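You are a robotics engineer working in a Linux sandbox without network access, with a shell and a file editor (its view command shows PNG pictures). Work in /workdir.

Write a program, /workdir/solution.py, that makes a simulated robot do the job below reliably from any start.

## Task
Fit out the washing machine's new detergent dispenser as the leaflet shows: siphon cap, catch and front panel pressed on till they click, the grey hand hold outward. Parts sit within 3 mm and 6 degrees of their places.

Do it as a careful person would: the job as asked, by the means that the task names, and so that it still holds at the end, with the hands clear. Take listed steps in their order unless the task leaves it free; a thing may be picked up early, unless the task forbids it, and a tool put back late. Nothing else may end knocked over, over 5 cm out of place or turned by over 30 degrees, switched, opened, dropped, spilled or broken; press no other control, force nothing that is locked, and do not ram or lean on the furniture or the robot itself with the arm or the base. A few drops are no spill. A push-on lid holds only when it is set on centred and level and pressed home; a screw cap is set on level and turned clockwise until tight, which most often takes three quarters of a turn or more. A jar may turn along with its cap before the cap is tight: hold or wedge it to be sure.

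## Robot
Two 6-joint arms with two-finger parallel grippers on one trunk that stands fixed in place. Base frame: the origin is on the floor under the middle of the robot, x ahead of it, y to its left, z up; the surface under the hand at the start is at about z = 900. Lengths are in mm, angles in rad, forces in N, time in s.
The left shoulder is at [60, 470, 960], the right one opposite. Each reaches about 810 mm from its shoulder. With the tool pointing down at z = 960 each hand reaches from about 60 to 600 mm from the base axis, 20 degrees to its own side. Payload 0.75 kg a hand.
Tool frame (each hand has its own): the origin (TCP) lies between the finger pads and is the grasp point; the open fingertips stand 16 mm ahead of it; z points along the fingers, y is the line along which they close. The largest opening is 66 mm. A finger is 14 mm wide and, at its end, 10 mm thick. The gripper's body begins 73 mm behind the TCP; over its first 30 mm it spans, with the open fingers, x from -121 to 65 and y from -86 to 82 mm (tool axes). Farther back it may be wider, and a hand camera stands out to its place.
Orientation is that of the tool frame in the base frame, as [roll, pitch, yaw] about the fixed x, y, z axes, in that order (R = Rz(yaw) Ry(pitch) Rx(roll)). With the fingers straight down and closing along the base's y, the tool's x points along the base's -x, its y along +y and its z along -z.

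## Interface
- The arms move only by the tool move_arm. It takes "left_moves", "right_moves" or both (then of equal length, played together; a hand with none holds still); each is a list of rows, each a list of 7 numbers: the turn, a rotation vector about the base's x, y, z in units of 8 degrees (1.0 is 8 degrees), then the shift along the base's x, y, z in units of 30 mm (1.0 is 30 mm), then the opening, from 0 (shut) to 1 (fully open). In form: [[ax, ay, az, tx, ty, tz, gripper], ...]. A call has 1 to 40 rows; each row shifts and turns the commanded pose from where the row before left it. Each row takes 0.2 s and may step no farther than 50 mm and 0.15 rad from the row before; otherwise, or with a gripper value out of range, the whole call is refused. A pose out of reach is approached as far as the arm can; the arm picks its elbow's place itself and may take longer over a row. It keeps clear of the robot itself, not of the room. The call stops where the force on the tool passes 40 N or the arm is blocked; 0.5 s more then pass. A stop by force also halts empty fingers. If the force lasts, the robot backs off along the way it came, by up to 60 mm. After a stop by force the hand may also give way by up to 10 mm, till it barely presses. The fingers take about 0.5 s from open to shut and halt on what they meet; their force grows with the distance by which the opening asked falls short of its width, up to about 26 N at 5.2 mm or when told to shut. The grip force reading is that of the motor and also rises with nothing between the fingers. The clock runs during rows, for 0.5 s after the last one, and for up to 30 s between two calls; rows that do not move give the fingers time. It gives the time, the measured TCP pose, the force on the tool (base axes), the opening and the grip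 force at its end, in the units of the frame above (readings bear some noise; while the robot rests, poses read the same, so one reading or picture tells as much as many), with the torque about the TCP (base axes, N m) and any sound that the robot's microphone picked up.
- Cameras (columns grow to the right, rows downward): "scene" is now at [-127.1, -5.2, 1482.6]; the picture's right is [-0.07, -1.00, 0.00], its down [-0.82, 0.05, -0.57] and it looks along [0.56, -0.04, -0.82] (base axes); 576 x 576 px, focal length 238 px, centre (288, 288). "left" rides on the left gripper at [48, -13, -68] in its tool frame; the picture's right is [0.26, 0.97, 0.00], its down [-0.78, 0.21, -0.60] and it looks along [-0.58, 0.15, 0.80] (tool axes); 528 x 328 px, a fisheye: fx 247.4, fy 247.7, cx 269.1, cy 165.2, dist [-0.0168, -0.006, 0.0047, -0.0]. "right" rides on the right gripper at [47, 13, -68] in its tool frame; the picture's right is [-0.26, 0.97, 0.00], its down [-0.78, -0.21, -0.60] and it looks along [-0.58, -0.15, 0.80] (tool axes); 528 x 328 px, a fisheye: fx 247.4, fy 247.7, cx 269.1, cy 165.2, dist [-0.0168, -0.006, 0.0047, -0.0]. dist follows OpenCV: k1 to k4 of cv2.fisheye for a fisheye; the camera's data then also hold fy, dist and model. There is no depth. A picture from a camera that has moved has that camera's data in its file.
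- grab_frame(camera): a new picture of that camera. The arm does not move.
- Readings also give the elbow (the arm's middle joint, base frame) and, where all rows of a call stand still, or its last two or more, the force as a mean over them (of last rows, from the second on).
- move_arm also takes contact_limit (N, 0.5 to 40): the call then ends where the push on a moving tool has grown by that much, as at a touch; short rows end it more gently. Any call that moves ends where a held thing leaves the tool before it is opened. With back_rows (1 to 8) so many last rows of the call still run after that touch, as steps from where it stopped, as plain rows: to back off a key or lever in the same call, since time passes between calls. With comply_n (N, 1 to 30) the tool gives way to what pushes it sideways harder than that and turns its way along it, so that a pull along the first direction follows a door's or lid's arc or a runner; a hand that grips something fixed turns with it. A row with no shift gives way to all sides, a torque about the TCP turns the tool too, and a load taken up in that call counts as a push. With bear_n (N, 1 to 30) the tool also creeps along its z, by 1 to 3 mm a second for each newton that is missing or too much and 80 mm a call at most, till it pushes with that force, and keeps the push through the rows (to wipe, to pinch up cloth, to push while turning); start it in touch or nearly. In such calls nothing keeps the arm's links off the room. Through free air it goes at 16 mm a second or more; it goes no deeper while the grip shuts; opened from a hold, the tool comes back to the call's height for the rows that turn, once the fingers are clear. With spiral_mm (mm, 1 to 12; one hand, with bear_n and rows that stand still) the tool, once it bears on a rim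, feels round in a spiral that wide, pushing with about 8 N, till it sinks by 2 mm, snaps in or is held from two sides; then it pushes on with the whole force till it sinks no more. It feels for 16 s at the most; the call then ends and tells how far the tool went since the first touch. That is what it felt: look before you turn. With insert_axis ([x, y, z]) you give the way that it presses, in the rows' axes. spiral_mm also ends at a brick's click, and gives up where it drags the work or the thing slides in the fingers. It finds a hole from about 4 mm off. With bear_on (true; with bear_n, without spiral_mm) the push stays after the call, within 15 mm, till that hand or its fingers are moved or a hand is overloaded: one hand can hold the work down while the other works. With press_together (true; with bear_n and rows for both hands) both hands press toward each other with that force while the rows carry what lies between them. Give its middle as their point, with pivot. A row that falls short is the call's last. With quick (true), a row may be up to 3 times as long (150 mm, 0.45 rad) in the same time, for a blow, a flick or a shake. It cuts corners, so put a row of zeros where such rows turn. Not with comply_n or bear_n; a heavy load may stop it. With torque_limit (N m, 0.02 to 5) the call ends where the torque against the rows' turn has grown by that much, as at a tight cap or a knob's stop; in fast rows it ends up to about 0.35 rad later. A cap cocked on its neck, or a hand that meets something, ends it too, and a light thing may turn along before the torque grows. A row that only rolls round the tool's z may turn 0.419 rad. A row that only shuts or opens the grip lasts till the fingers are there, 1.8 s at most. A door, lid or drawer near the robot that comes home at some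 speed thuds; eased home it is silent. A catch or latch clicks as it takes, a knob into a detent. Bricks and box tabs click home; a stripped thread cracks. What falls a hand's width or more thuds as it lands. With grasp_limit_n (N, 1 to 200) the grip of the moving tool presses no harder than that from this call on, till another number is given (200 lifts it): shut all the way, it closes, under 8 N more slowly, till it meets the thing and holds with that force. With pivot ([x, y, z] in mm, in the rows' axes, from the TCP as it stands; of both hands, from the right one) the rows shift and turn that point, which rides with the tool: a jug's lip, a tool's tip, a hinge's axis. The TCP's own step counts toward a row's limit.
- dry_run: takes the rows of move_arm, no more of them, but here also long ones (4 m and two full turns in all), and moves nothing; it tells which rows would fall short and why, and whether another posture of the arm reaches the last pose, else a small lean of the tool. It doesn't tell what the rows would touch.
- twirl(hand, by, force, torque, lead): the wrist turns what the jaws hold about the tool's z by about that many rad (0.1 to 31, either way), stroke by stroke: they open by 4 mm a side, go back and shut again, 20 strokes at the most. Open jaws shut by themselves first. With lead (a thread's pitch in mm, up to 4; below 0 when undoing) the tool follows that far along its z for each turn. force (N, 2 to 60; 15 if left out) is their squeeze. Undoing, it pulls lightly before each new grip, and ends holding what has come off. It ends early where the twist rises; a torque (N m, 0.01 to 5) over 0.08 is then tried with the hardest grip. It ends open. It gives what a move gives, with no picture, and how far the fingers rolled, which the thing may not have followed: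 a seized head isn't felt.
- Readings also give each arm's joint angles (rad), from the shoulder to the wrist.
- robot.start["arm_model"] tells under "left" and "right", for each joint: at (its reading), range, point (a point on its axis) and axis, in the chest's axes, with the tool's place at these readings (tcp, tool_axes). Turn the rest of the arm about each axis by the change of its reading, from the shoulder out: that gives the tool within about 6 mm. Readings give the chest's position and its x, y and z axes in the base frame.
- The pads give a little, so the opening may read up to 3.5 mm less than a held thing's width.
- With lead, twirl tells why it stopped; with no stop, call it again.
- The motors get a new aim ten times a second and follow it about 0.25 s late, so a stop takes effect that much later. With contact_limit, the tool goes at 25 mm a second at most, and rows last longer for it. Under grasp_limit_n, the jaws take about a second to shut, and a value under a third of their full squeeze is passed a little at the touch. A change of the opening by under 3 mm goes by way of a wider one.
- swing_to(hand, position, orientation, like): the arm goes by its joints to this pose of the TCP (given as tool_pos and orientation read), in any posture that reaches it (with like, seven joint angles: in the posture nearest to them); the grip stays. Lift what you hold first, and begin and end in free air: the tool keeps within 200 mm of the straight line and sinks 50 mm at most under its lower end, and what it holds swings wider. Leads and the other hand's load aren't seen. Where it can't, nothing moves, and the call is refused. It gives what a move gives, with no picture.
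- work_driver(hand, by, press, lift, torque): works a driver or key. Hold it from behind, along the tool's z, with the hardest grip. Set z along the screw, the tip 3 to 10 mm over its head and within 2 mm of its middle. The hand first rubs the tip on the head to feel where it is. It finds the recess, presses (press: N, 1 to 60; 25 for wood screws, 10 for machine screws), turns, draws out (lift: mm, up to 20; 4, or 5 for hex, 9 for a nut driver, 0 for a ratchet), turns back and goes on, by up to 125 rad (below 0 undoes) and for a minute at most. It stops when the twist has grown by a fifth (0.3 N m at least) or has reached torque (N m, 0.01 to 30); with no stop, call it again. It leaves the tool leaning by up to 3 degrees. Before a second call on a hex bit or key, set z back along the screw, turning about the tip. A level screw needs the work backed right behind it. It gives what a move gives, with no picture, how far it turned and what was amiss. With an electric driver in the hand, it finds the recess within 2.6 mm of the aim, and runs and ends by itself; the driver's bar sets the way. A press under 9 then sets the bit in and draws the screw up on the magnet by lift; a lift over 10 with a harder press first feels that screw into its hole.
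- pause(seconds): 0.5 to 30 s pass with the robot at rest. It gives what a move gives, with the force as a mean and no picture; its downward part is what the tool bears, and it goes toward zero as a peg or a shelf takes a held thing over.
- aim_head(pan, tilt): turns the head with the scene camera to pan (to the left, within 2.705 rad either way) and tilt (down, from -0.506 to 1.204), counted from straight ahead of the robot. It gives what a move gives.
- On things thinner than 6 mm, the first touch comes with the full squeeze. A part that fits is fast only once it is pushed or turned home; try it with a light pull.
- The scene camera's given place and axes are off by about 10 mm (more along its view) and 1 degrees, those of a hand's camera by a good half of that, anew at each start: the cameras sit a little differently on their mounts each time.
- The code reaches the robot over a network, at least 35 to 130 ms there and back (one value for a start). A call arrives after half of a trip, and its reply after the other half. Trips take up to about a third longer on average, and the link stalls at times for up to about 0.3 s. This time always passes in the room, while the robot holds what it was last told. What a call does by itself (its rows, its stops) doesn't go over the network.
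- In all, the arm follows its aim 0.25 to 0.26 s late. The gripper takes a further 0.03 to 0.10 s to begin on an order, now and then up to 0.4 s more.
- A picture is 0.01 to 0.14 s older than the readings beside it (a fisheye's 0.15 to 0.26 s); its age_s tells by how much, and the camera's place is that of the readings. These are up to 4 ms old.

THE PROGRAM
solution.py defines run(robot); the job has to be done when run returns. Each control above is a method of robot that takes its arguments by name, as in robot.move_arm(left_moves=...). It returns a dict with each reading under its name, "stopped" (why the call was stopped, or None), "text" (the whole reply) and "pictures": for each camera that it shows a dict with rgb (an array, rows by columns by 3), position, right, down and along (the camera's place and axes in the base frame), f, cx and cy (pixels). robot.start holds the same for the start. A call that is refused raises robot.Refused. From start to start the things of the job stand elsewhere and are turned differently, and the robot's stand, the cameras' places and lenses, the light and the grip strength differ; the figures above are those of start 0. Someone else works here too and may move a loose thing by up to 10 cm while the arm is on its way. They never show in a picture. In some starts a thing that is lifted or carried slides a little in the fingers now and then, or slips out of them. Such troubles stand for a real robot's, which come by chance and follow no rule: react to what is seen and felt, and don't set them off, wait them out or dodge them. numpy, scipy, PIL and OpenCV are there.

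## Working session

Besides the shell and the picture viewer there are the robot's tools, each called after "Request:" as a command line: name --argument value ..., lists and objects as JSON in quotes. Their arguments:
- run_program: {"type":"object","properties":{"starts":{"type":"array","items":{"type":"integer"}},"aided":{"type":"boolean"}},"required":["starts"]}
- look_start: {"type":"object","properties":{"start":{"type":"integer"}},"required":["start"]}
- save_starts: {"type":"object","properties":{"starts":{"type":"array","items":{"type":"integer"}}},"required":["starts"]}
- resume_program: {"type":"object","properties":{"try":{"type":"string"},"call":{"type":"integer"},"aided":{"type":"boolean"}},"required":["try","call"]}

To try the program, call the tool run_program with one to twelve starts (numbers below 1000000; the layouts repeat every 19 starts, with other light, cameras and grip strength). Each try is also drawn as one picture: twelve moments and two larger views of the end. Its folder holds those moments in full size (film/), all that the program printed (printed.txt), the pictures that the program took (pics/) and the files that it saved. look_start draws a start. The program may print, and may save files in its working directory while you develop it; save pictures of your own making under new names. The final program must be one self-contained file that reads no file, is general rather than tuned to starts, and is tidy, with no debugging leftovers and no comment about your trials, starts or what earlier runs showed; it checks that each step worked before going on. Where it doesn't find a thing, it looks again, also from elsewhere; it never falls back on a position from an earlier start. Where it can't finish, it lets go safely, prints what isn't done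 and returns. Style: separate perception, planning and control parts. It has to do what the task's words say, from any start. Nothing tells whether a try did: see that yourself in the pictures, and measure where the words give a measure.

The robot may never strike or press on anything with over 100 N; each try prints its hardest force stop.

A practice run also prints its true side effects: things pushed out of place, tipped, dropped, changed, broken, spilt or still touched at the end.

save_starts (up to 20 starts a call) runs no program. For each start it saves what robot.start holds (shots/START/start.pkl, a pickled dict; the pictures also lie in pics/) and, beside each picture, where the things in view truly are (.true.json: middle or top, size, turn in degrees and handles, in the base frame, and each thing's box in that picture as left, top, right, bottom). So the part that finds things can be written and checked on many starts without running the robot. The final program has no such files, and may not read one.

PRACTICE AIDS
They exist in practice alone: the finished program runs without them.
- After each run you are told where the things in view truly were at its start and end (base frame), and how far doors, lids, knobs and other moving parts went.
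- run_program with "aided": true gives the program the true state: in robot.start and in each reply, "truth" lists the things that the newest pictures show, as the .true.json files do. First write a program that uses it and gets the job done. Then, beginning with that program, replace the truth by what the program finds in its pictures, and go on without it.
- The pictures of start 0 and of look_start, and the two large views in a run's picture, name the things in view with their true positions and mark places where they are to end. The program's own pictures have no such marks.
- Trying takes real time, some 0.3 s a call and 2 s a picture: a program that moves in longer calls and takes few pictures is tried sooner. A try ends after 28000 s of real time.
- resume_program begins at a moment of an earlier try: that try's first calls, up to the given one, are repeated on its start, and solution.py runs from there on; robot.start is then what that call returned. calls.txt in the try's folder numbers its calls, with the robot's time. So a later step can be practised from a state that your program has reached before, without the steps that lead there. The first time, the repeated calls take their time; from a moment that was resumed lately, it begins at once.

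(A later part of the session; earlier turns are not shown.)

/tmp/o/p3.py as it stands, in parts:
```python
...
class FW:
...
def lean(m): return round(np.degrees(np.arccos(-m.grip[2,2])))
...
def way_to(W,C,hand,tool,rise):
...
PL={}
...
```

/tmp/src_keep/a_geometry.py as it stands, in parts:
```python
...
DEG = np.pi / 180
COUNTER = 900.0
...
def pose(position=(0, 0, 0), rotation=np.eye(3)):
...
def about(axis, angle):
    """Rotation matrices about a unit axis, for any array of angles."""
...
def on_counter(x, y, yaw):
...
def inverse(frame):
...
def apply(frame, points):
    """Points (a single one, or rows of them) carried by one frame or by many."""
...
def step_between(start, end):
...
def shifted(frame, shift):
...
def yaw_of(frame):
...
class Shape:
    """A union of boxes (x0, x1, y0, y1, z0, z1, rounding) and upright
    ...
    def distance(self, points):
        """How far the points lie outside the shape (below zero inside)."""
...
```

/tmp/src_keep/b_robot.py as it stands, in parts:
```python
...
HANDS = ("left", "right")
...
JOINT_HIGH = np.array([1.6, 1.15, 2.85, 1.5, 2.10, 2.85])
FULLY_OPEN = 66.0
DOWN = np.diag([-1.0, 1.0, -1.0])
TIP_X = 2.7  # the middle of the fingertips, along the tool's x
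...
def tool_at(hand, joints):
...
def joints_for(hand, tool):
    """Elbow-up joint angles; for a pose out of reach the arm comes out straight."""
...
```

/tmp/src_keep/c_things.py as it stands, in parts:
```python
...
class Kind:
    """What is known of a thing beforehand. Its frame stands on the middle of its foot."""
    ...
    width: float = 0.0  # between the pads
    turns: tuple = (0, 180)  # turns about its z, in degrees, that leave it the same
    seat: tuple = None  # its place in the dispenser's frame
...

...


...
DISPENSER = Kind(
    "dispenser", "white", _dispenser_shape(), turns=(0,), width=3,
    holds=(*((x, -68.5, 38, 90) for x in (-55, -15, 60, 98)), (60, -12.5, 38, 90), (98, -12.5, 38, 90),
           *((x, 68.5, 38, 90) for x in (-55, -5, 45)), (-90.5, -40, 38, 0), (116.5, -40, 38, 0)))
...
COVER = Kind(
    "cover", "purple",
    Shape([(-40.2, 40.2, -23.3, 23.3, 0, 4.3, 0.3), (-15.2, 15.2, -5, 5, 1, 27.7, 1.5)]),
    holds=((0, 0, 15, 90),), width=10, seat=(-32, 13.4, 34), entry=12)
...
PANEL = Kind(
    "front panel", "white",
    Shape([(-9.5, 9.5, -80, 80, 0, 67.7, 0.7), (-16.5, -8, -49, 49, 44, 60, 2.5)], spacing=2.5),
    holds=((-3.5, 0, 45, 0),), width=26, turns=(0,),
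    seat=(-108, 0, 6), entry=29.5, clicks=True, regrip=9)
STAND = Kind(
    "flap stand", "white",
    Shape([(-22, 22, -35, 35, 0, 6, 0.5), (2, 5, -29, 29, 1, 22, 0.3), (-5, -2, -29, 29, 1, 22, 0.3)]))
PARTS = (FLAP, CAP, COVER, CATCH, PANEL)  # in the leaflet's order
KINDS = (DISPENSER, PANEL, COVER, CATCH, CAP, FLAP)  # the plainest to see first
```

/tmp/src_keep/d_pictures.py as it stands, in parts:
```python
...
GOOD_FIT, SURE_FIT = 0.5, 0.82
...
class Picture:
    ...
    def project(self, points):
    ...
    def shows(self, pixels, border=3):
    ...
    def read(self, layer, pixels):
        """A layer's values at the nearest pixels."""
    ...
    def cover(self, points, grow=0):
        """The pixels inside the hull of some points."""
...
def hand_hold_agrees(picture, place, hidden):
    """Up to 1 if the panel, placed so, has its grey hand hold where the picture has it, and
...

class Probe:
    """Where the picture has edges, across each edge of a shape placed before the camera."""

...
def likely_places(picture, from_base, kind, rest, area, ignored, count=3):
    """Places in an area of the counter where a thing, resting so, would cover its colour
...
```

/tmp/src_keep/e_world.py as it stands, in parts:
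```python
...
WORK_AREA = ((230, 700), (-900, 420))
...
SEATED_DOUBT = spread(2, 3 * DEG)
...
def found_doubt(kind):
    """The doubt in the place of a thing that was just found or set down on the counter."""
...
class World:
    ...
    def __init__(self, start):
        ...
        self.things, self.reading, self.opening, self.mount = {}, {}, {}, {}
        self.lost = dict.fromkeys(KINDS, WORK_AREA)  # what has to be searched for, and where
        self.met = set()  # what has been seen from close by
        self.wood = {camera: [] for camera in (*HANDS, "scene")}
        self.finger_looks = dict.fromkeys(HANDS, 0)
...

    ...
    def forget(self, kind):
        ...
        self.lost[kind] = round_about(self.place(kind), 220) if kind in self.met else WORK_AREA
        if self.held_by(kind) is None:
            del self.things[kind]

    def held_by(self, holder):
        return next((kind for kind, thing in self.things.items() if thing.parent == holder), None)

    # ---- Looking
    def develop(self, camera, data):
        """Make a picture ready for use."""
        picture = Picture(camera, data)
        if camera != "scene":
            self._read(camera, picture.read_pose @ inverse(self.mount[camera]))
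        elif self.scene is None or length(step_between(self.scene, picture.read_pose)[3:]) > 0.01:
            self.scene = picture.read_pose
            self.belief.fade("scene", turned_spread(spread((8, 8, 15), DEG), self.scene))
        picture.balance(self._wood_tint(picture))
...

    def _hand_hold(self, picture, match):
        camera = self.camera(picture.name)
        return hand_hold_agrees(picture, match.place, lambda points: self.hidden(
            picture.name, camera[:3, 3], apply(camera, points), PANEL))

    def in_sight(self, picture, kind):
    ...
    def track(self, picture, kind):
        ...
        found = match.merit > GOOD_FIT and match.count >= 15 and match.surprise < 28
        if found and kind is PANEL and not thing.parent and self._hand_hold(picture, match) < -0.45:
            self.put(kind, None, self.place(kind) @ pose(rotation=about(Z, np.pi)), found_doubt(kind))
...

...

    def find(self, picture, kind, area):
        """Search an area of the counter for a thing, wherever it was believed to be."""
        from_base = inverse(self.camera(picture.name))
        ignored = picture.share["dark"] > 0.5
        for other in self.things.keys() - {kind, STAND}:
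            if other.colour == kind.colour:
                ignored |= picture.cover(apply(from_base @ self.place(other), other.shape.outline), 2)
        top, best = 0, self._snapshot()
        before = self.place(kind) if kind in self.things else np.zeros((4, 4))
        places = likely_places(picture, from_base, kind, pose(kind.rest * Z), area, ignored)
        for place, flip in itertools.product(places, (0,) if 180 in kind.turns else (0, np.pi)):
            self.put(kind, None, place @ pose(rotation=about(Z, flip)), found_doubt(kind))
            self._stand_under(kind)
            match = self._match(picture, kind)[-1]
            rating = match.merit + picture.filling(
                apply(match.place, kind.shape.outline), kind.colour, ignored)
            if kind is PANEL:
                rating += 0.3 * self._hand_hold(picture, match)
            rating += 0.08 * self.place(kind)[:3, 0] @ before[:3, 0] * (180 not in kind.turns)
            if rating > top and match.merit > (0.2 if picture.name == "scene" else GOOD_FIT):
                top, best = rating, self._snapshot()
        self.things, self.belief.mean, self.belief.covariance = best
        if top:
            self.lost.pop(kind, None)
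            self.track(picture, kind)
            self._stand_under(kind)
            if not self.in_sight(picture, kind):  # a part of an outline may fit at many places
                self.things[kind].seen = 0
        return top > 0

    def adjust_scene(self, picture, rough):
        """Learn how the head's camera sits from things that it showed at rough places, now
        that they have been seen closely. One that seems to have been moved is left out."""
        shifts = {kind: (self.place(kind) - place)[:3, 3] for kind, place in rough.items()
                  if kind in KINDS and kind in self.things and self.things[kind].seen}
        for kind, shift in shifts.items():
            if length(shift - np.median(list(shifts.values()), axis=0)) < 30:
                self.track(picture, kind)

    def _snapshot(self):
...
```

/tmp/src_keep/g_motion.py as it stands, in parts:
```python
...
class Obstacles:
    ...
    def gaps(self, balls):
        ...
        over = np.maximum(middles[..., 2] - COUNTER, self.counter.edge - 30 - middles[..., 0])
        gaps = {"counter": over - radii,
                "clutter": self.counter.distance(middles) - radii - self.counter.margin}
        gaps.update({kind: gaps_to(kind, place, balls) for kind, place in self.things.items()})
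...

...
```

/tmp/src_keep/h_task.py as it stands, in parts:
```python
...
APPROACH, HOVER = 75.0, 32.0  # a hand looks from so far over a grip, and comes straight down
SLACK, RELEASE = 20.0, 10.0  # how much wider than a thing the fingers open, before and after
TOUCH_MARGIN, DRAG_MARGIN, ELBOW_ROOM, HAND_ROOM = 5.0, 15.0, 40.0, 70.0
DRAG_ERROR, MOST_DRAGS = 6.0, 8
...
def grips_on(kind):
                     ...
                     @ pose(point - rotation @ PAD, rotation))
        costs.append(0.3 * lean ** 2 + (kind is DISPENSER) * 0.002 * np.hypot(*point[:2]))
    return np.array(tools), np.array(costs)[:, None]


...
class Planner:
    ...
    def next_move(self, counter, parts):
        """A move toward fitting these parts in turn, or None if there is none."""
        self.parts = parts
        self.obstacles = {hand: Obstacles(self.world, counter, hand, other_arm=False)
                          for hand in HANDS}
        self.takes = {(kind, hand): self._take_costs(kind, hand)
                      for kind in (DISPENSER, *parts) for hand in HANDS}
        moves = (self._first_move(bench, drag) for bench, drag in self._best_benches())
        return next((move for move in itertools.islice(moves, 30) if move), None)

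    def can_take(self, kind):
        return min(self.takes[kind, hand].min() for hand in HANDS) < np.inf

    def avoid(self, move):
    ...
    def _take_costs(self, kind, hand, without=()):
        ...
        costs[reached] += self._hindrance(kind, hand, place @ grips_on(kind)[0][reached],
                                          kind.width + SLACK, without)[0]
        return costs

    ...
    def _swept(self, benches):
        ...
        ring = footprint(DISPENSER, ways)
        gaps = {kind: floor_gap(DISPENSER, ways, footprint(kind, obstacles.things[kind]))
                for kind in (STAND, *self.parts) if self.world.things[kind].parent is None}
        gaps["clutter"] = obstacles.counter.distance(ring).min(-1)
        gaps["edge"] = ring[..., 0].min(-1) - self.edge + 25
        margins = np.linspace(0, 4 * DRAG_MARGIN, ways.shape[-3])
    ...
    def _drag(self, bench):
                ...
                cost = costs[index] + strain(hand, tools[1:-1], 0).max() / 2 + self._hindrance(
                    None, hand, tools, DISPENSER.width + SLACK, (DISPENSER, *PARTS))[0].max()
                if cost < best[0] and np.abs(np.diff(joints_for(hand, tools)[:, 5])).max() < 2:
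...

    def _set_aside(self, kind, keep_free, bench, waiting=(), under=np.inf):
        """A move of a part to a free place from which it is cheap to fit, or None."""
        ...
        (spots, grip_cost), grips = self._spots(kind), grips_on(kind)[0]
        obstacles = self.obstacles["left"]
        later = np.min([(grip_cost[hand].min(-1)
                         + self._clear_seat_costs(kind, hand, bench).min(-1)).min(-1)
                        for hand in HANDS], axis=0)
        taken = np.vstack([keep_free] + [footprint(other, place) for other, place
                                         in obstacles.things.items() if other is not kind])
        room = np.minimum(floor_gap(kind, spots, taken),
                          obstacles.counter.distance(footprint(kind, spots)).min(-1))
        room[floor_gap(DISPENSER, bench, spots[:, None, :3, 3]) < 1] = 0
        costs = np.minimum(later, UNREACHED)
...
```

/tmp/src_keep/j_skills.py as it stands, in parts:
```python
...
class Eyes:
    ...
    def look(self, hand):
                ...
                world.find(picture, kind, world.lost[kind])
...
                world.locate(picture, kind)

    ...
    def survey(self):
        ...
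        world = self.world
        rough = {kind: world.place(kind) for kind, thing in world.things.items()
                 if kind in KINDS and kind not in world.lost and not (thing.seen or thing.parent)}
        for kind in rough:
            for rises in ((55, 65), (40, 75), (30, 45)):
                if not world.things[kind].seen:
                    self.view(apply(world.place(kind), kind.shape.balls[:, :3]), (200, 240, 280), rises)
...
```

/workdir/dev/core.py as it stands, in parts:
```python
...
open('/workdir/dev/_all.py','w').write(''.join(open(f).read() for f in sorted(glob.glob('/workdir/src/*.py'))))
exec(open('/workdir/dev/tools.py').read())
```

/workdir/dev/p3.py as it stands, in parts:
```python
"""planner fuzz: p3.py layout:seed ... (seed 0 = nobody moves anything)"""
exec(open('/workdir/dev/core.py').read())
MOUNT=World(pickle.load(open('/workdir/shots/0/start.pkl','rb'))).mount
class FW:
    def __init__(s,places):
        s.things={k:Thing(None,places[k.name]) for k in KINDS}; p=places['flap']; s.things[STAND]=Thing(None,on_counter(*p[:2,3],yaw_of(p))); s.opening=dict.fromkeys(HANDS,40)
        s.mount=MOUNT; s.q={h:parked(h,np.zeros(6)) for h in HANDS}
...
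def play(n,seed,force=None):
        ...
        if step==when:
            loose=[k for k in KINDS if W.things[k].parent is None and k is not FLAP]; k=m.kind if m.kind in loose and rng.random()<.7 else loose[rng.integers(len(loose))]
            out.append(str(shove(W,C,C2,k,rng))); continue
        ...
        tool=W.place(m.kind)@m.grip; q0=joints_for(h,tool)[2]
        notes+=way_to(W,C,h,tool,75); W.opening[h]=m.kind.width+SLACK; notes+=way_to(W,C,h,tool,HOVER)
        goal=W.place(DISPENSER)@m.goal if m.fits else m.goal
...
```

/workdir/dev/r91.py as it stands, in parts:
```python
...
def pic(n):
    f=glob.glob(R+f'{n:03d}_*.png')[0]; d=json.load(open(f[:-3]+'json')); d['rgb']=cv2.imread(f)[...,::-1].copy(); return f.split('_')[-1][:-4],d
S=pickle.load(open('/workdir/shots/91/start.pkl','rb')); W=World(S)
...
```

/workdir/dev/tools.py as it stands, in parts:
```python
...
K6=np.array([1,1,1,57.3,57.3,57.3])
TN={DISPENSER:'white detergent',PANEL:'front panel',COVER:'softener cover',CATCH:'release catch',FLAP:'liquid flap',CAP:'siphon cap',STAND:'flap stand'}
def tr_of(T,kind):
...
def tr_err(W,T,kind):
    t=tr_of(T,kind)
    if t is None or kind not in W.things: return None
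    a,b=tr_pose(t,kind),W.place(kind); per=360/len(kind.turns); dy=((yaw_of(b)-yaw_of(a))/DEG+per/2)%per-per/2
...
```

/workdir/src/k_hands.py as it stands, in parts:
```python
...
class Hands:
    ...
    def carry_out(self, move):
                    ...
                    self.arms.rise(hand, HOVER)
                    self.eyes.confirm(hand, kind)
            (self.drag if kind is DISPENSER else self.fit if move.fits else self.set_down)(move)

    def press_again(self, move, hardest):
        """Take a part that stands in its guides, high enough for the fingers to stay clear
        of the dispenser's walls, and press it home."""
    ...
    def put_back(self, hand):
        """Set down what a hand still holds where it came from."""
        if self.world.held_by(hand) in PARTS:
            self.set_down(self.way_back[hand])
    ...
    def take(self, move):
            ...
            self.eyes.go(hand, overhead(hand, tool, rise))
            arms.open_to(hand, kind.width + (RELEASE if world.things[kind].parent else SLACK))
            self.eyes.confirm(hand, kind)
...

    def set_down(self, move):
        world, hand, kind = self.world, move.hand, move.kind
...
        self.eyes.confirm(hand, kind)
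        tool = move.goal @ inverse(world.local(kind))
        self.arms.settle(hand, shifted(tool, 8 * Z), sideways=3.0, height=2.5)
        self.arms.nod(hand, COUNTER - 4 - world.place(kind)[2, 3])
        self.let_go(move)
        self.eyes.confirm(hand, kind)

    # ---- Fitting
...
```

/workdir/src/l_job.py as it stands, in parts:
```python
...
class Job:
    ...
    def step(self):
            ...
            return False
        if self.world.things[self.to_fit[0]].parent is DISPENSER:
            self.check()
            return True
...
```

View /workdir/view/p.png

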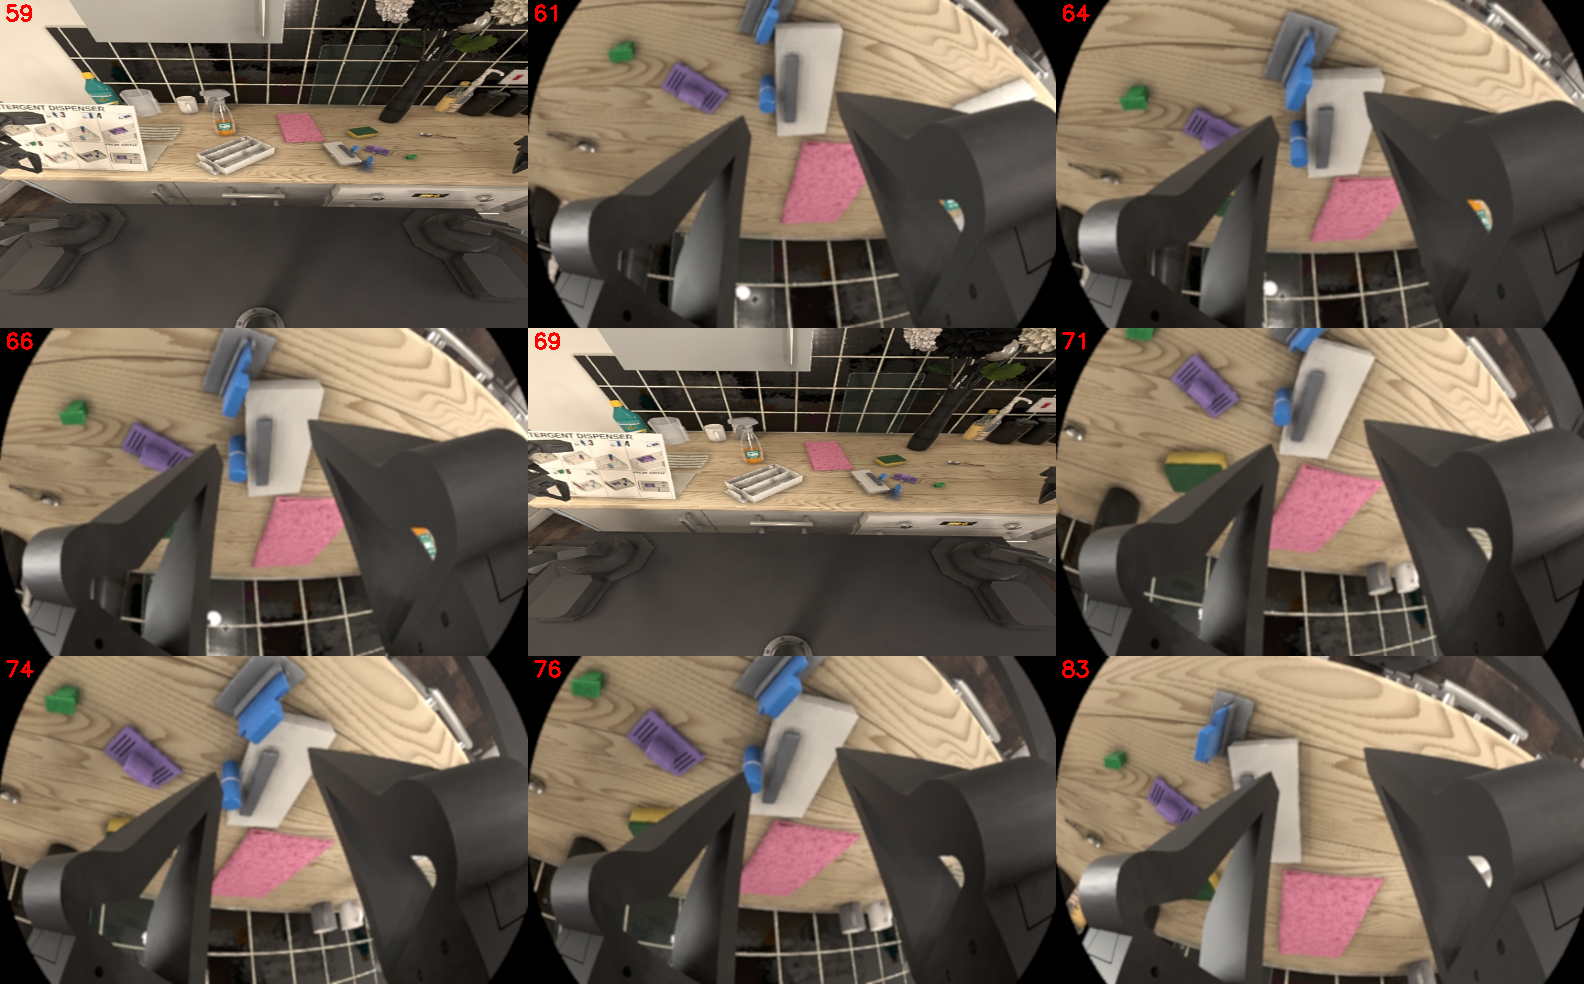

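View /workdir/view/a.png

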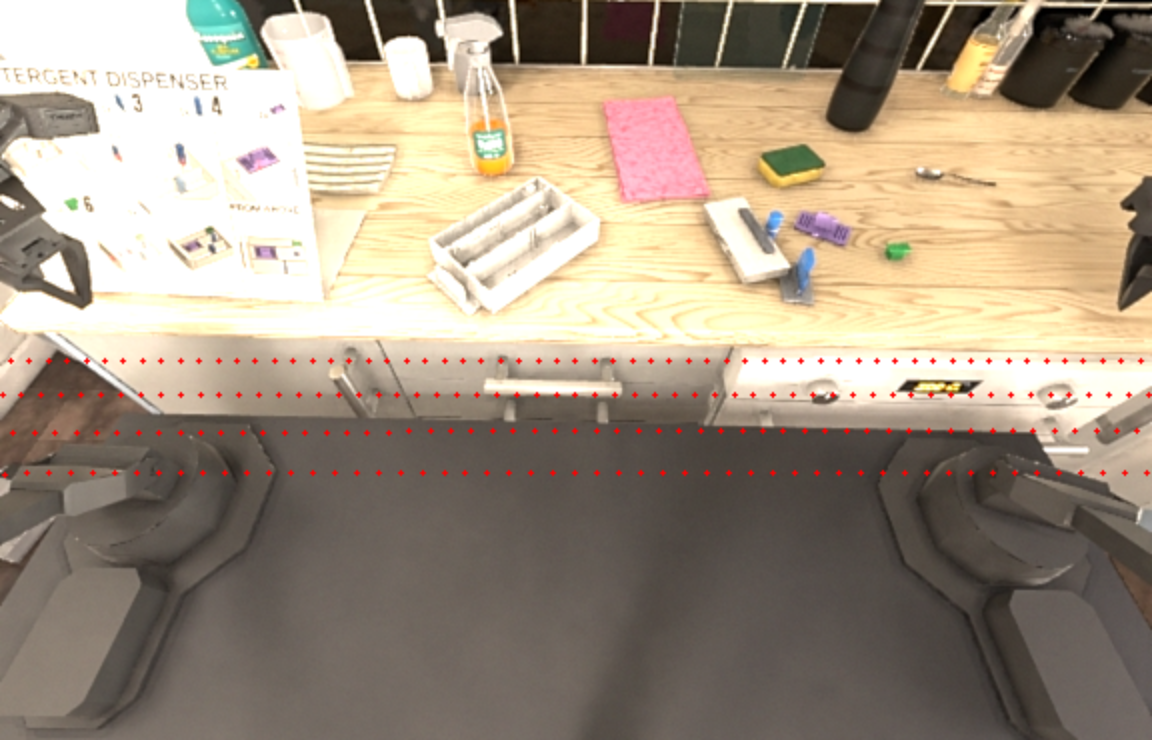

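```bash
cd /workdir && python3 - <<'E'
def sub(f,a,b,n=1):
    s=open('src/'+f).read(); assert s.count(a)==n,(f,a,s.count(a)); open('src/'+f,'w').write(s.replace(a,b))
# ---- things
sub('c_things.py','''    turns: tuple = (0, 180)''','''    slack: float = 20.0  # how much wider the fingers open to take it
    turns: tuple = (0, 180)''')
sub('c_things.py','''STAND = Kind(
''','''TOPPLED = Kind(  # the front panel, fallen on its back
    "toppled front panel", "white",
    Shape([(-33.8, 33.8, -80, 80, 0, 19, 0.7), (10.2, 26.2, -49, 49, 17.5, 26, 2.5)], spacing=2.5),
    holds=tuple((18.2, y, 29.5, 0) for y in (0, -20, 20)), width=16, slack=10, turns=(0,))
STOOD_UP = pose((9.5, 0, 33.8), about(Y, -90 * DEG))  # its frame in that of the front panel
STAND = Kind(
''')
sub('c_things.py','KINDS = (DISPENSER, PANEL, COVER,','KINDS = (DISPENSER, PANEL, TOPPLED, COVER,')
sub('b_robot.py','''FULLY_OPEN = 66.0
''','''PLATFORM = np.array([165.0, 540.0, 900.0])  # how far the robot's stand reaches ahead, aside and up
FULLY_OPEN = 66.0
''')
# ---- world
sub('e_world.py','''        self.lost = dict.fromkeys(KINDS, WORK_AREA)  # what has to be searched for, and where
        self.met = set()  # what has been seen from close by
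''','''        self.lost = dict.fromkeys((DISPENSER, *PARTS), WORK_AREA)  # what to search for, and where
        self.met = set()  # what has been seen from close by
        self.guises = {}  # what a thing may turn out to be, once it may have fallen over
''')
sub('e_world.py','''        if self.held_by(kind) is None:
            del self.things[kind]
''','''        if self.held_by(kind) is None:
            del self.things[kind]
        if kind is PANEL:
            self.guises = dict.fromkeys((PANEL, TOPPLED), (PANEL, TOPPLED))

    def stood_up(self):
        """The toppled panel was let go on its foot."""
        place = self.place(TOPPLED) @ inverse(STOOD_UP)
        del self.things[TOPPLED]
        self.put(PANEL, None, on_counter(*place[:2, 3], yaw_of(place)), found_doubt(PANEL))

    def is_unseen(self, kind):
        """Whether a loose thing was not yet seen closely where it is believed to be."""
        return kind in self.things and not (self.things[kind].seen or self.things[kind].parent)
''')
s=open('src/e_world.py').read(); a=s.index('    def find(self, picture'); b=s.index('    def adjust_scene')
open('src/e_world.py','w').write(s[:a]+'''    def find(self, picture, kind, area):
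        """Search an area of the counter for a thing, wherever it was believed to be."""
        from_base, guises = inverse(self.camera(picture.name)), self.guises.get(kind, (kind,))
        ignored = picture.share["dark"] > 0.5
        for other in self.things.keys() - {*guises, STAND}:
            if other.colour == kind.colour:
                ignored |= picture.cover(apply(from_base @ self.place(other), other.shape.outline), 2)
        top, found, best = 0, None, self._snapshot()
        heading = self.place(kind)[:3, 0] if kind in self.things and 180 not in kind.turns else 0 * X
        for guise in guises:
            places = likely_places(picture, from_base, guise, pose(guise.rest * Z), area, ignored)
            for place, flip in itertools.product(places, (0,) if 180 in kind.turns else (0, np.pi)):
                self.things = {other: self.things[other] for other in self.things if other not in guises}
                self.put(guise, None, place @ pose(rotation=about(Z, flip)), found_doubt(guise))
                self._stand_under(guise)
                rating = self._rating(picture, guise, ignored)
                if rating and guise is kind:
                    rating += 0.08 * self.place(kind)[:3, 0] @ heading
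                if len(guises) > 1: say('guise', picture.name, guise, self.place(guise)[:2, 3], round(yaw_of(self.place(guise)) / DEG), round(rating, 2))  #DEV
                if rating > top:
                    top, found, best = rating, guise, self._snapshot()
        self.things, self.belief.mean, self.belief.covariance = best
        if found:
            self.lost.pop(kind, None)
            self.track(picture, found)
            self._stand_under(found)
            if not self.in_sight(picture, found):  # a part of an outline may fit at many places
                self.things[found].seen = 0
        return found is kind

    def _rating(self, picture, kind, ignored):
        """How well a picture bears out that a thing is about where it was put; 0 if not at all."""
        match = self._match(picture, kind)[-1]
        if match.merit <= (0.2 if picture.name == "scene" else GOOD_FIT):
            return 0
        filling = picture.filling(apply(match.place, kind.shape.outline), kind.colour, ignored)
        return match.merit + filling + (0.3 * self._hand_hold(picture, match) if kind is PANEL else 0)

'''+s[b:])
# ---- obstacles
sub('g_motion.py','''        gaps = {"counter": over - radii,
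''','''        beside = np.abs(middles) - PLATFORM
        beside[..., 0] = middles[..., 0] - PLATFORM[0]
        gaps = {"counter": np.minimum(over, beside.max(-1)) - radii,
''')
# ---- planner
sub('h_task.py','''SLACK, RELEASE = 20.0, 10.0  # how much wider than a thing the fingers open, before and after
''','''RELEASE = 10.0  # how much wider than a thing the fingers open to let it go
LEVEL_APPROACH, LEVEL_OPENING = 130.0, 40.0  # for a hand that hangs level in front of the counter
''')
sub('h_task.py','kind.width + SLACK','kind.width + kind.slack',4)
sub('h_task.py','DISPENSER.width + SLACK','DISPENSER.width + DISPENSER.slack')
sub('h_task.py','(kind is DISPENSER) * 0.002','(len(kind.holds) > 1) * 0.002')
sub('h_task.py','''        """A move toward fitting these parts in turn, or None if there is none."""
        self.parts = parts
''','''        """A move toward fitting these parts in turn, or None if there is none."""
        self.parts = [kind for kind in parts if kind in self.world.things]
''')
sub('h_task.py','''                      for kind in (DISPENSER, *parts) for hand in HANDS}
''','''                      for kind in (DISPENSER, *self.parts) for hand in HANDS}
        righting = self._righting() if TOPPLED in self.world.things else None
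        if righting or not self.parts:
            return righting
''')
sub('h_task.py','''        return min(self.takes[kind, hand].min() for hand in HANDS) < np.inf
''','''        return kind not in self.parts or min(self.takes[kind, hand].min() for hand in HANDS) < np.inf
''')
sub('h_task.py','''        gaps = {kind: floor_gap(DISPENSER, ways, footprint(kind, obstacles.things[kind]))
                for kind in (STAND, *self.parts) if self.world.things[kind].parent is None}
''','''        gaps = {kind: floor_gap(DISPENSER, ways, footprint(kind, obstacles.things[kind]))
                for kind, thing in self.world.things.items()
                if kind is not DISPENSER and thing.parent is None}
''')
sub('h_task.py','''    def _set_aside(self,''','''    def _room(self, kind, spots, keep_free, but):
        """How far a part at each spot is from some points, the clutter and all things but one."""
        obstacles = self.obstacles["left"]
        taken = np.vstack([keep_free] + [footprint(other, place) for other, place
                                         in obstacles.things.items() if other is not but])
        return np.minimum(floor_gap(kind, spots, taken),
                          obstacles.counter.distance(footprint(kind, spots)).min(-1))

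    def _set_aside(self,''')
sub('h_task.py','''        obstacles = self.obstacles["left"]
        later =''','''        later =''')
sub('h_task.py','''        taken = np.vstack([keep_free] + [footprint(other, place) for other, place
                                         in obstacles.things.items() if other is not kind])
        room = np.minimum(floor_gap(kind, spots, taken),
                          obstacles.counter.distance(footprint(kind, spots)).min(-1))
''','''        room = self._room(kind, spots, keep_free, kind)
''')
s=open('src/h_task.py').read().rstrip('\n')+'''

    def _righting(self):
        """A move toward standing the toppled panel up, or None. That takes a level hand, which
        has room only in front of the counter, so the panel is stood close to the edge."""
        bench, grips = self.world.place(DISPENSER), grips_on(TOPPLED)[0][:, 0]
        spots = on_counter(*np.meshgrid(self.edge + np.array([32, 42]), range(-800, 400, 25),
                                        np.array([-8, 0, 8]) * DEG)).reshape(-1, 4, 4)
        spots = spots[self._room(PANEL, spots, footprint(DISPENSER, bench), TOPPLED) > 25]
        tools, costs = (spots @ STOOD_UP)[:, None] @ grips, []
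        for hand in HANDS:
            cost = self._take_costs(TOPPLED, hand)[:, 0] + strain(hand, tools, LEVEL_APPROACH)
            usable = np.isfinite(cost)
            hindrance = self._hindrance(None, hand, tools[usable], LEVEL_OPENING, (TOPPLED,))[0]
            cost[usable] += np.where(hindrance < 1, hindrance, np.inf)
            costs.append(cost + 0.01 * (self.edge + 42 - spots[:, :1, 3]))
        if not np.isfinite(costs).any():
            return None
        side, spot, grip = np.unravel_index(np.argmin(costs), np.shape(costs))
        move = Move(TOPPLED, HANDS[side], grips[grip], spots[spot] @ STOOD_UP)
        return self._unless_blocked(move, footprint(PANEL, spots[spot]), bench, ())


'''
open('src/h_task.py','w').write(s)
# ---- eyes
sub('j_skills.py','''            elif world.things[kind].parent is None and world.in_sight(picture, kind):
''','''            elif kind in world.things and not world.things[kind].parent and world.in_sight(picture, kind):
''')
sub('j_skills.py','''        rough = {kind: world.place(kind) for kind, thing in world.things.items()
                 if kind in KINDS and kind not in world.lost and not (thing.seen or thing.parent)}
''','''        rough = {kind: world.place(kind) for kind in world.things
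                 if kind in KINDS and kind not in world.lost and world.is_unseen(kind)}
''')
sub('j_skills.py','if not world.things[kind].seen:','if world.is_unseen(kind):',2)
# ---- hands
sub('k_hands.py','''            (self.drag if kind is DISPENSER else self.fit if move.fits else self.set_down)(move)
''','''            bring = self.fit if move.fits else self.set_down
            {DISPENSER: self.drag, TOPPLED: self.stand_up}.get(kind, bring)(move)
''')
sub('k_hands.py','if self.world.held_by(hand) in PARTS:','if self.world.held_by(hand) in (*PARTS, TOPPLED):')
sub('k_hands.py','else SLACK))','else kind.slack))')
sub('k_hands.py','''        self.eyes.confirm(hand, kind)
        arms.open_to(hand, 0)
''','''        self.eyes.confirm(hand, kind)
        if kind is TOPPLED:  # its hand hold is so low that the fingertips must rest on its face
            arms.nod(hand, -6)
        arms.open_to(hand, 0)
''')
sub('k_hands.py','''    def set_down(self, move):
        world, hand, kind = self.world, move.hand, move.kind
        self.eyes.go(hand, overhead(hand, move.goal @ inverse(world.local(kind)), HOVER))
''','''    def _touch_down(self, move, rise):
        """Bring a part so far over its goal, and from there straight down onto the counter."""
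        world, hand, kind = self.world, move.hand, move.kind
        self.eyes.go(hand, overhead(hand, move.goal @ inverse(world.local(kind)), rise))
''')
sub('k_hands.py','''        self.arms.nod(hand, COUNTER - 4 - world.place(kind)[2, 3])
        self.let_go(move)
        self.eyes.confirm(hand, kind)
''','''        self.arms.nod(hand, move.goal[2, 3] - 4 - world.place(kind)[2, 3])

    def set_down(self, move):
        self._touch_down(move, HOVER)
        self.let_go(move)
        self.eyes.confirm(move.hand, move.kind)

    def stand_up(self, move):
        """Set the toppled panel on its foot, and back the level hand off before it rises."""
        arms, hand = self.arms, move.hand
        self._touch_down(move, LEVEL_APPROACH)
        say('down', step_between(move.goal, self.world.place(TOPPLED)) * K6, arms.joints(hand))  #DEV
        arms.push(hand, 0)
        arms.open_to(hand, LEVEL_OPENING)
        self.world.stood_up()
        clear = shifted(self.world.tool(hand), 20 * move.goal[:3, 2])
        arms.move(hand, [clear, shifted(clear, LEVEL_APPROACH * Z)], pace=8.0)
''')
# ---- job
sub('l_job.py','''        if self.world.things[self.to_fit[0]].parent is DISPENSER:
''','''        thing = self.world.things.get(self.to_fit[0])
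        if thing and thing.parent is DISPENSER:
''')
s=open('dev/tools.py').read()
if 'TOPPLED' not in s:
    s=s.replace("PANEL:'front panel',","PANEL:'front panel',TOPPLED:'front panel',").replace("if t is None or kind not in W.things: return None","if t is None or kind not in W.things or kind is TOPPLED: return None").replace("COLS={","COLS={TOPPLED:(255,0,255),"); open('dev/tools.py','w').write(s)
E
sed -i 's/        beside = np.abs(middles) - PLATFORM\n//' src/g_motion.py; grep -n SLACK src/*.py; sed -i 's/m.kind.width+SLACK/m.kind.width+m.kind.slack/; s/for k in KINDS}; p=places/for k in KINDS if k is not TOPPLED}; p=places/; s/loose=\[k for k in KINDS if W/loose=[k for k in KINDS if k in W.things and W/' dev/p3.py
cat > dev/top1.py <<'E'
"""top1.py RUN n ... : find the panel in both guises in a run's own pictures"""
import sys; A=sys.argv[1:]
exec(open('/workdir/dev/core.py').read())
LOG=[]; say=lambda *a:LOG.append(a)
R=f'/workdir/runs/{A[0]}/pics/'
def pic(n):
    f=glob.glob(R+f'{n:03d}_*.png')[0]; d=json.load(open(f[:-3]+'json')); d['rgb']=cv2.imread(f)[...,::-1].copy(); return f.split('_')[-1][:-4],d
def js(c):
    d=json.load(open(R+f'000_{c}.json')); d['rgb']=cv2.imread(R+f'000_{c}.png')[...,::-1].copy(); return d
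S=pickle.load(open('/workdir/shots/0/start.pkl','rb')); W=World(S); W.guises=dict.fromkeys((PANEL,TOPPLED),(PANEL,TOPPLED)); ims=[]
for h in HANDS: W.develop(h,js(h))
for n in map(int,A[1:]):
    for h in HANDS: W.reading[h]=tool_at(h,parked(h,np.zeros(6))); W.opening[h]=36
    p=W.develop(*pic(n)); LOG.clear()
    if p.name=='scene':
        W.things={}
        for k in KINDS:
            if k is not TOPPLED: W.find(p,k,WORK_AREA)
    else:
        k=PANEL if PANEL in W.things else TOPPLED; W.find(p,k,round_about(W.place(k),140))
    k=PANEL if PANEL in W.things else TOPPLED
    best={g.name[:5]:sorted([l[-1] for l in LOG if l[0]=='guise' and l[2] is g])[::-1][:3] for g in (PANEL,TOPPLED)}
    print(A[0],n,p.name,k,W.place(k)[:2,3].round(),round(yaw_of(W.place(k))/DEG),W.things[k].seen,{a:[float(x) for x in b] for a,b in best.items()},flush=True)
    if p.name!='scene': ims.append(overlay(W,p,1,flip=False,text=str(n)))
if ims: grid(ims,f'/workdir/view/t_{A[0]}.png',3)
E
(python3 dev/top1.py 044_start96 6 12 59 61 64 66 69 71 74 > /tmp/t1.txt 2>&1 &); ls runs/041_start87/pics | grep png | awk -F_ '$1>=256 && $1<=275' | tr '\n' ' '; python3 dev/top1.py 041_start91 38 41 2>&1 | tail -5; sleep 25; tail -12 /tmp/t1.txt
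```

```text
256_scene.png 258_right.png 260_right.png 262_right.png 264_scene.png 266_right.png 268_right.png 271_right.png 275_right.png 041_start91 38 scene front panel [ 431. -194.] 131 0 {'front': [2.92, 2.91, 2.32], 'toppl': [2.29, 2.28, 2.26]}
041_start91 41 right front panel [ 450. -203.] 130 1 {'front': [2.75, 2.74, 2.03], 'toppl': []}
044_start96 6 scene front panel [ 428. -181.] -88 0 {'front': [2.97, 2.96, 2.26], 'toppl': [1.75, 1.62, 1.41]}
044_start96 12 right front panel [ 415. -175.] -86 1 {'front': [2.7, 2.69, 2.68], 'toppl': [1.92, 1.91, 1.89]}
044_start96 59 scene toppled front panel [ 461. -261.] 101 0 {'front': [2.22, 2.22, 1.69], 'toppl': [2.31, 2.3, 1.7]}
044_start96 61 right toppled front panel [ 444. -249.] 104 1 {'front': [1.53, 1.31, 0.0], 'toppl': [2.45, 2.44, 2.43]}
```

```bash
cd /workdir && python3 dev/top1.py 041_start87 256 258 260 262 266 268 2>&1 | tail -7; cat /tmp/t1.txt | tail -7; python3 -c "
import cv2,numpy as np
a,b=[cv2.imread(f'/workdir/view/t_{n}.png') for n in ('044_start96','041_start87')]; cv2.imwrite('/workdir/view/a.png',np.vstack([a,b]))"; awk '$4=="grab_frame" || $3=="grab_frame"' runs/044_start96/calls.txt | head -3; grep -c . runs/044_start96/calls.txt; sed -n 34,46p runs/044_start96/calls.txt; head -3 runs/044_start96/calls.txt
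```

```text
041_start87 256 scene toppled front panel [ 475. -172.] 85 0 {'front': [1.68, 1.65, 1.44], 'toppl': [2.61, 2.6, 2.5]}
041_start87 258 right toppled front panel [ 483. -181.] 85 1 {'front': [2.3, 2.08, 0.0], 'toppl': [2.84, 2.83, 2.82]}
041_start87 260 right toppled front panel [ 482. -183.] 86 1 {'front': [2.16, 2.16, 2.14], 'toppl': [2.56, 2.56, 2.56]}
041_start87 262 right toppled front panel [ 484. -184.] 86 0 {'front': [0.0, 0.0, 0.0], 'toppl': [2.55, 1.98, 0.0]}
041_start87 266 right toppled front panel [ 480. -180.] 87 1 {'front': [1.85, 1.77, 1.54], 'toppl': [2.78, 2.76, 2.75]}
041_start87 268 right toppled front panel [ 475. -181.] 87 1 {'front': [2.21, 2.19, 2.14], 'toppl': [2.62, 2.62, 2.61]}
044_start96 59 scene toppled front panel [ 461. -261.] 101 0 {'front': [2.22, 2.22, 1.69], 'toppl': [2.31, 2.3, 1.7]}
044_start96 61 right toppled front panel [ 444. -249.] 104 1 {'front': [1.53, 1.31, 0.0], 'toppl': [2.45, 2.44, 2.43]}
044_start96 64 right toppled front panel [ 444. -250.] 103 1 {'front': [0.0, 0.0, 0.0], 'toppl': [1.95, 1.94, 1.9]}
044_start96 66 right toppled front panel [ 444. -250.] 103 1 {'front': [1.38, 1.27, 1.08], 'toppl': [2.16, 2.15, 2.14]}
044_start96 69 scene toppled front panel [ 460. -261.] 101 0 {'front': [2.27, 2.21, 1.65], 'toppl': [2.31, 2.31, 1.74]}
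044_start96 71 right toppled front panel [ 445. -246.] 102 1 {'front': [0.0, 0.0, 0.0], 'toppl': [2.42, 2.41, 2.38]}
044_start96 74 right toppled front panel [ 445. -247.] 101 1 {'front': [0.0, 0.0, 0.0], 'toppl': [1.92, 1.88, 1.87]}
4 16.4 s grab_frame
6 30.7 s grab_frame
8 50.2 s grab_frame
344
34 110.7 s move_arm
35 110.8 s grab_frame
36 112.2 s move_arm
37 113.3 s move_arm
38 114.7 s move_arm
39 114.8 s grab_frame
40 116.4 s move_arm
41 118.9 s move_arm
42 119.0 s grab_frame
43 123.6 s move_arm
44 125.4 s move_arm
45 129.7 s move_arm
46 129.8 s grab_frame
1 10.3 s move_arm
2 15.1 s move_arm
3 16.2 s aim_head
```

View /workdir/view/a.png

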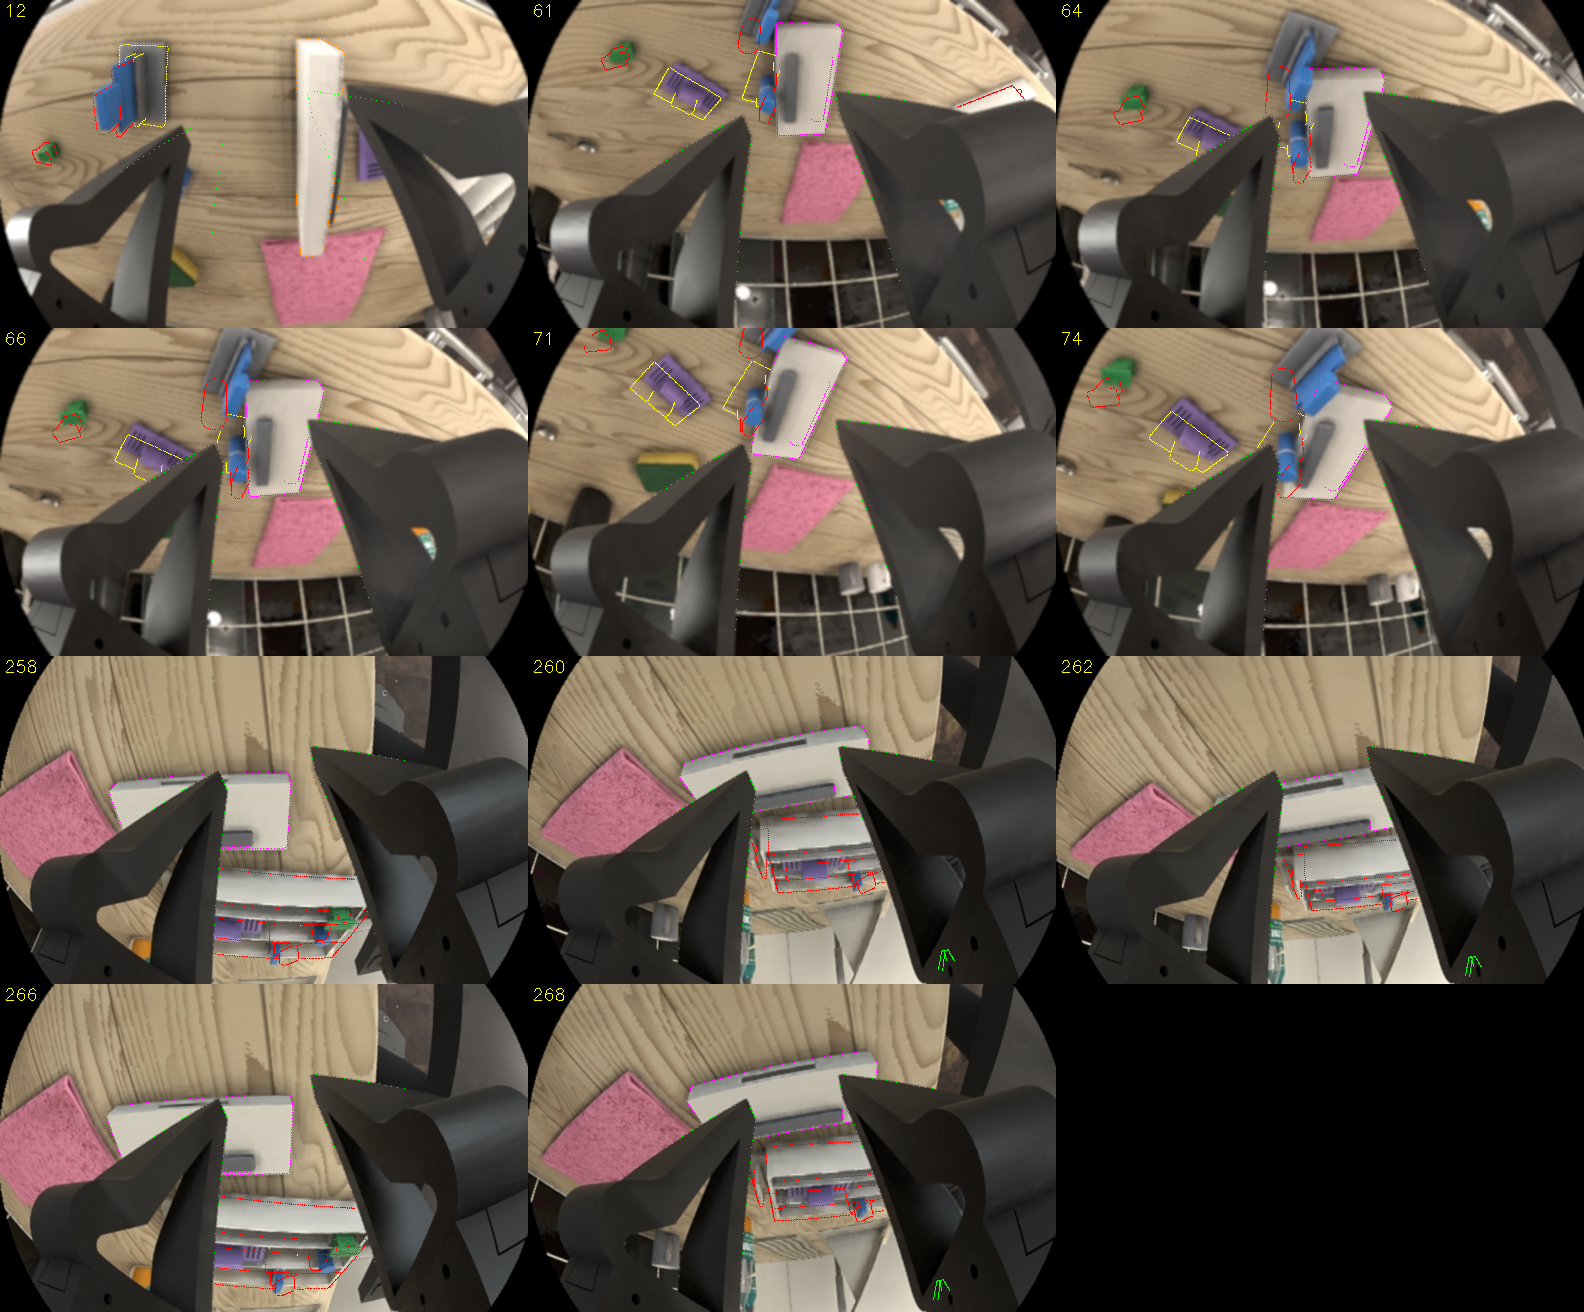

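```bash
cd /workdir && python3 - <<'E'
def sub(f,a,b,n=1):
    s=open('src/'+f).read(); assert s.count(a)==n,(f,a,s.count(a)); open('src/'+f,'w').write(s.replace(a,b))
sub('d_pictures.py','''class Probe:
''','''def toppled_hold_agrees(picture, place, hidden):
    """The same for the panel on its back: the hand hold is darker than the face beside it."""
    lines = apply(place, [[(x, y, 24) for y in range(-42, 43, 6)] for x in (18, -18)])
    pixels = picture.project(lines)
    hold, white = picture.read(picture.shade, pixels)
    telling = (picture.shows(pixels) & ~hidden(lines.reshape(-1, 3)).reshape(2, -1)).all(0)
    return np.clip(6 * (white - hold) / (white + hold + 0.01), -1, 1)[telling].sum() / len(telling)


class Probe:
''')
sub('e_world.py','''    def _hand_hold(self, picture, match):
        camera = self.camera(picture.name)
        return hand_hold_agrees(picture, match.place, lambda points: self.hidden(
            picture.name, camera[:3, 3], apply(camera, points), PANEL))
''','''    def _hand_hold(self, picture, kind, match):
        """From -1 to 1, whether a thing's hand hold is on the side where a match has it."""
        camera = self.camera(picture.name)
        agrees = {PANEL: hand_hold_agrees, TOPPLED: toppled_hold_agrees}.get(kind)
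        return 0 if agrees is None else agrees(picture, match.place, lambda points: self.hidden(
            picture.name, camera[:3, 3], apply(camera, points), kind))
''')
sub('e_world.py','if found and kind is PANEL and not thing.parent and self._hand_hold(picture, match) < -0.45:','if found and not thing.parent and self._hand_hold(picture, kind, match) < -0.45:')
sub('e_world.py','(0.3 * self._hand_hold(picture, match) if kind is PANEL else 0)','0.3 * self._hand_hold(picture, kind, match)')
sub('g_motion.py','''        beside = np.abs(middles) - PLATFORM
        beside[..., 0] = middles[..., 0] - PLATFORM[0]
        gaps = {"counter": np.minimum(over, beside.max(-1)) - radii,
''','''        off_stand = (np.where((0, 1, 0), np.abs(middles), middles) - PLATFORM).max(-1)
        gaps = {"counter": np.minimum(over, off_stand) - radii,
''')
E
cat > dev/res.py <<'E'

SEATED=()
_run=run
def run(robot):
    robot.move_arm(left_moves=[[0,0,0,0,0,0,1]]*4,right_moves=[[0,0,0,0,0,0,1]]*4)
    r=dict(robot.pause(seconds=0.5)); r['pictures']={h:robot.grab_frame(camera=h)['pictures'][h] for h in HANDS}
    class R:
        start=r; Refused=robot.Refused
        def __getattr__(s,n): return getattr(robot,n)
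    i0=Job.__init__
    def init(s,rb):
        i0(s,rb); s.world.guises=dict.fromkeys((PANEL,TOPPLED),(PANEL,TOPPLED))
        for k in SEATED: s.to_fit.remove(k); del s.world.lost[k]
    Job.__init__=init
    f0=Eyes.find_all
    def fa(s):
        ok=f0(s)
        for k in SEATED:
            if k not in s.world.things: s.world.put(k,DISPENSER,pose(k.seat),SEATED_DOUBT)
        return ok
    Eyes.find_all=fa
    _run(R())
E
(cat dev/res.py; echo "LIMIT=95") > /tmp/res.py; python3 dev/build.py /tmp/res.py; python3 dev/top1.py 044_start96 6 12 59 61 64 2>&1 | tail -5
cat > dev/top2.py <<'E'
"""righting plans for toppled panels at random places of each layout"""
import sys; args=sys.argv[1:]; sys.argv=sys.argv[:1]
exec(open('/workdir/dev/p3.py').read())
for n in map(int,args):
    cv,cv2_,places=pickle.load(open(f'/workdir/dev/counters/{n}.pkl','rb')); C=Counter.__new__(Counter); vars(C).update(cv); rng=np.random.default_rng(n); out=[]
    for _ in range(5):
        W=FW(places); del W.things[PANEL]
        while True:
            p=on_counter(C.edge+rng.uniform(70,230),rng.uniform(-450,30),rng.uniform(0,7)); ring=footprint(TOPPLED,p)
            if not any(floor_gap(TOPPLED,p,footprint(o,W.place(o)))<3 or floor_gap(o,W.place(o),ring)<3 for o in W.things): break
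        W.things[TOPPLED]=Thing(None,p); P=PL.setdefault(n,None) or Planner(W,C.edge); PL[n]=P; P.world=W; m=P.next_move(C,list(PARTS))
        t=f'{p[0,3]:.0f},{p[1,3]:.0f}:'
        if m is None: out.append(t+'NONE'); continue
        if m.kind is not TOPPLED: out.append(t+m.kind.name[:3]); continue
        h=m.hand; W.q[h]=overhead(h,p@m.grip,HOVER); W.things[TOPPLED]=Thing(h,inverse(m.grip)); W.opening[h]=16
        note=way_to(W,C,h,m.goal@m.grip,LEVEL_APPROACH); del W.things[TOPPLED]; W.things[PANEL]=Thing(None,m.goal@inverse(STOOD_UP)); q=joints_for(h,m.goal@m.grip); note+=way_to(W,C,h,tool_at(h,parked(h,W.q[h])),0)
        out.append(t+f'{h[0].upper()}{lean(m)}->{m.goal[0,3]-9.5-C.edge:.0f},{m.goal[1,3]:.0f} {note}')
    print(n,round(C.edge),' | '.join(out),q.round(1),flush=True)
E
python3 dev/top2.py 1 5 9 2>&1 | tail
```

```text
2503 lines
044_start96 6 scene front panel [ 428. -181.] -88 0 {'front': [2.97, 2.96, 2.26], 'toppl': [1.87, 1.5, 1.38]}
044_start96 12 right front panel [ 415. -175.] -86 1 {'front': [2.7, 2.69, 2.68], 'toppl': [1.92, 1.91, 1.89]}
044_start96 59 scene toppled front panel [ 462. -261.] -79 0 {'front': [2.22, 2.22, 1.69], 'toppl': [2.6, 2.01, 1.81]}
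044_start96 61 right toppled front panel [ 448. -250.] -76 1 {'front': [1.52, 1.31, 0.0], 'toppl': [2.85, 2.84, 2.83]}
044_start96 64 right toppled front panel [ 446. -252.] -77 1 {'front': [0.0, 0.0, 0.0], 'toppl': [2.34, 2.3, 2.27]}
1 263 339,-196:R24->42,-649  | 415,-205:R24->42,-649  | 337,-127:R24->42,-649  | 388,-189:R12->42,-774  | 469,-390:R24->42,-649  [-1.4  0.4  2.3  1.2  1.7  2. ]
5 363 562,-62:dis | 593,-137:R48->32,-224 tight3 | 476,-28:dis | 542,-32:R48->32,-224  | 576,-31:dis [ 1.2  0.6  1.8 -1.3  1.8 -2.3]
9 313 522,-312:R24->42,-749  | 453,-217:R24->42,-749  | 442,-159:R24->42,-201  | 419,-269:R24->42,-749  | 505,-296:R24->42,-201  [ 1.3  0.6  1.8 -1.3  1.8 -2.3]
```

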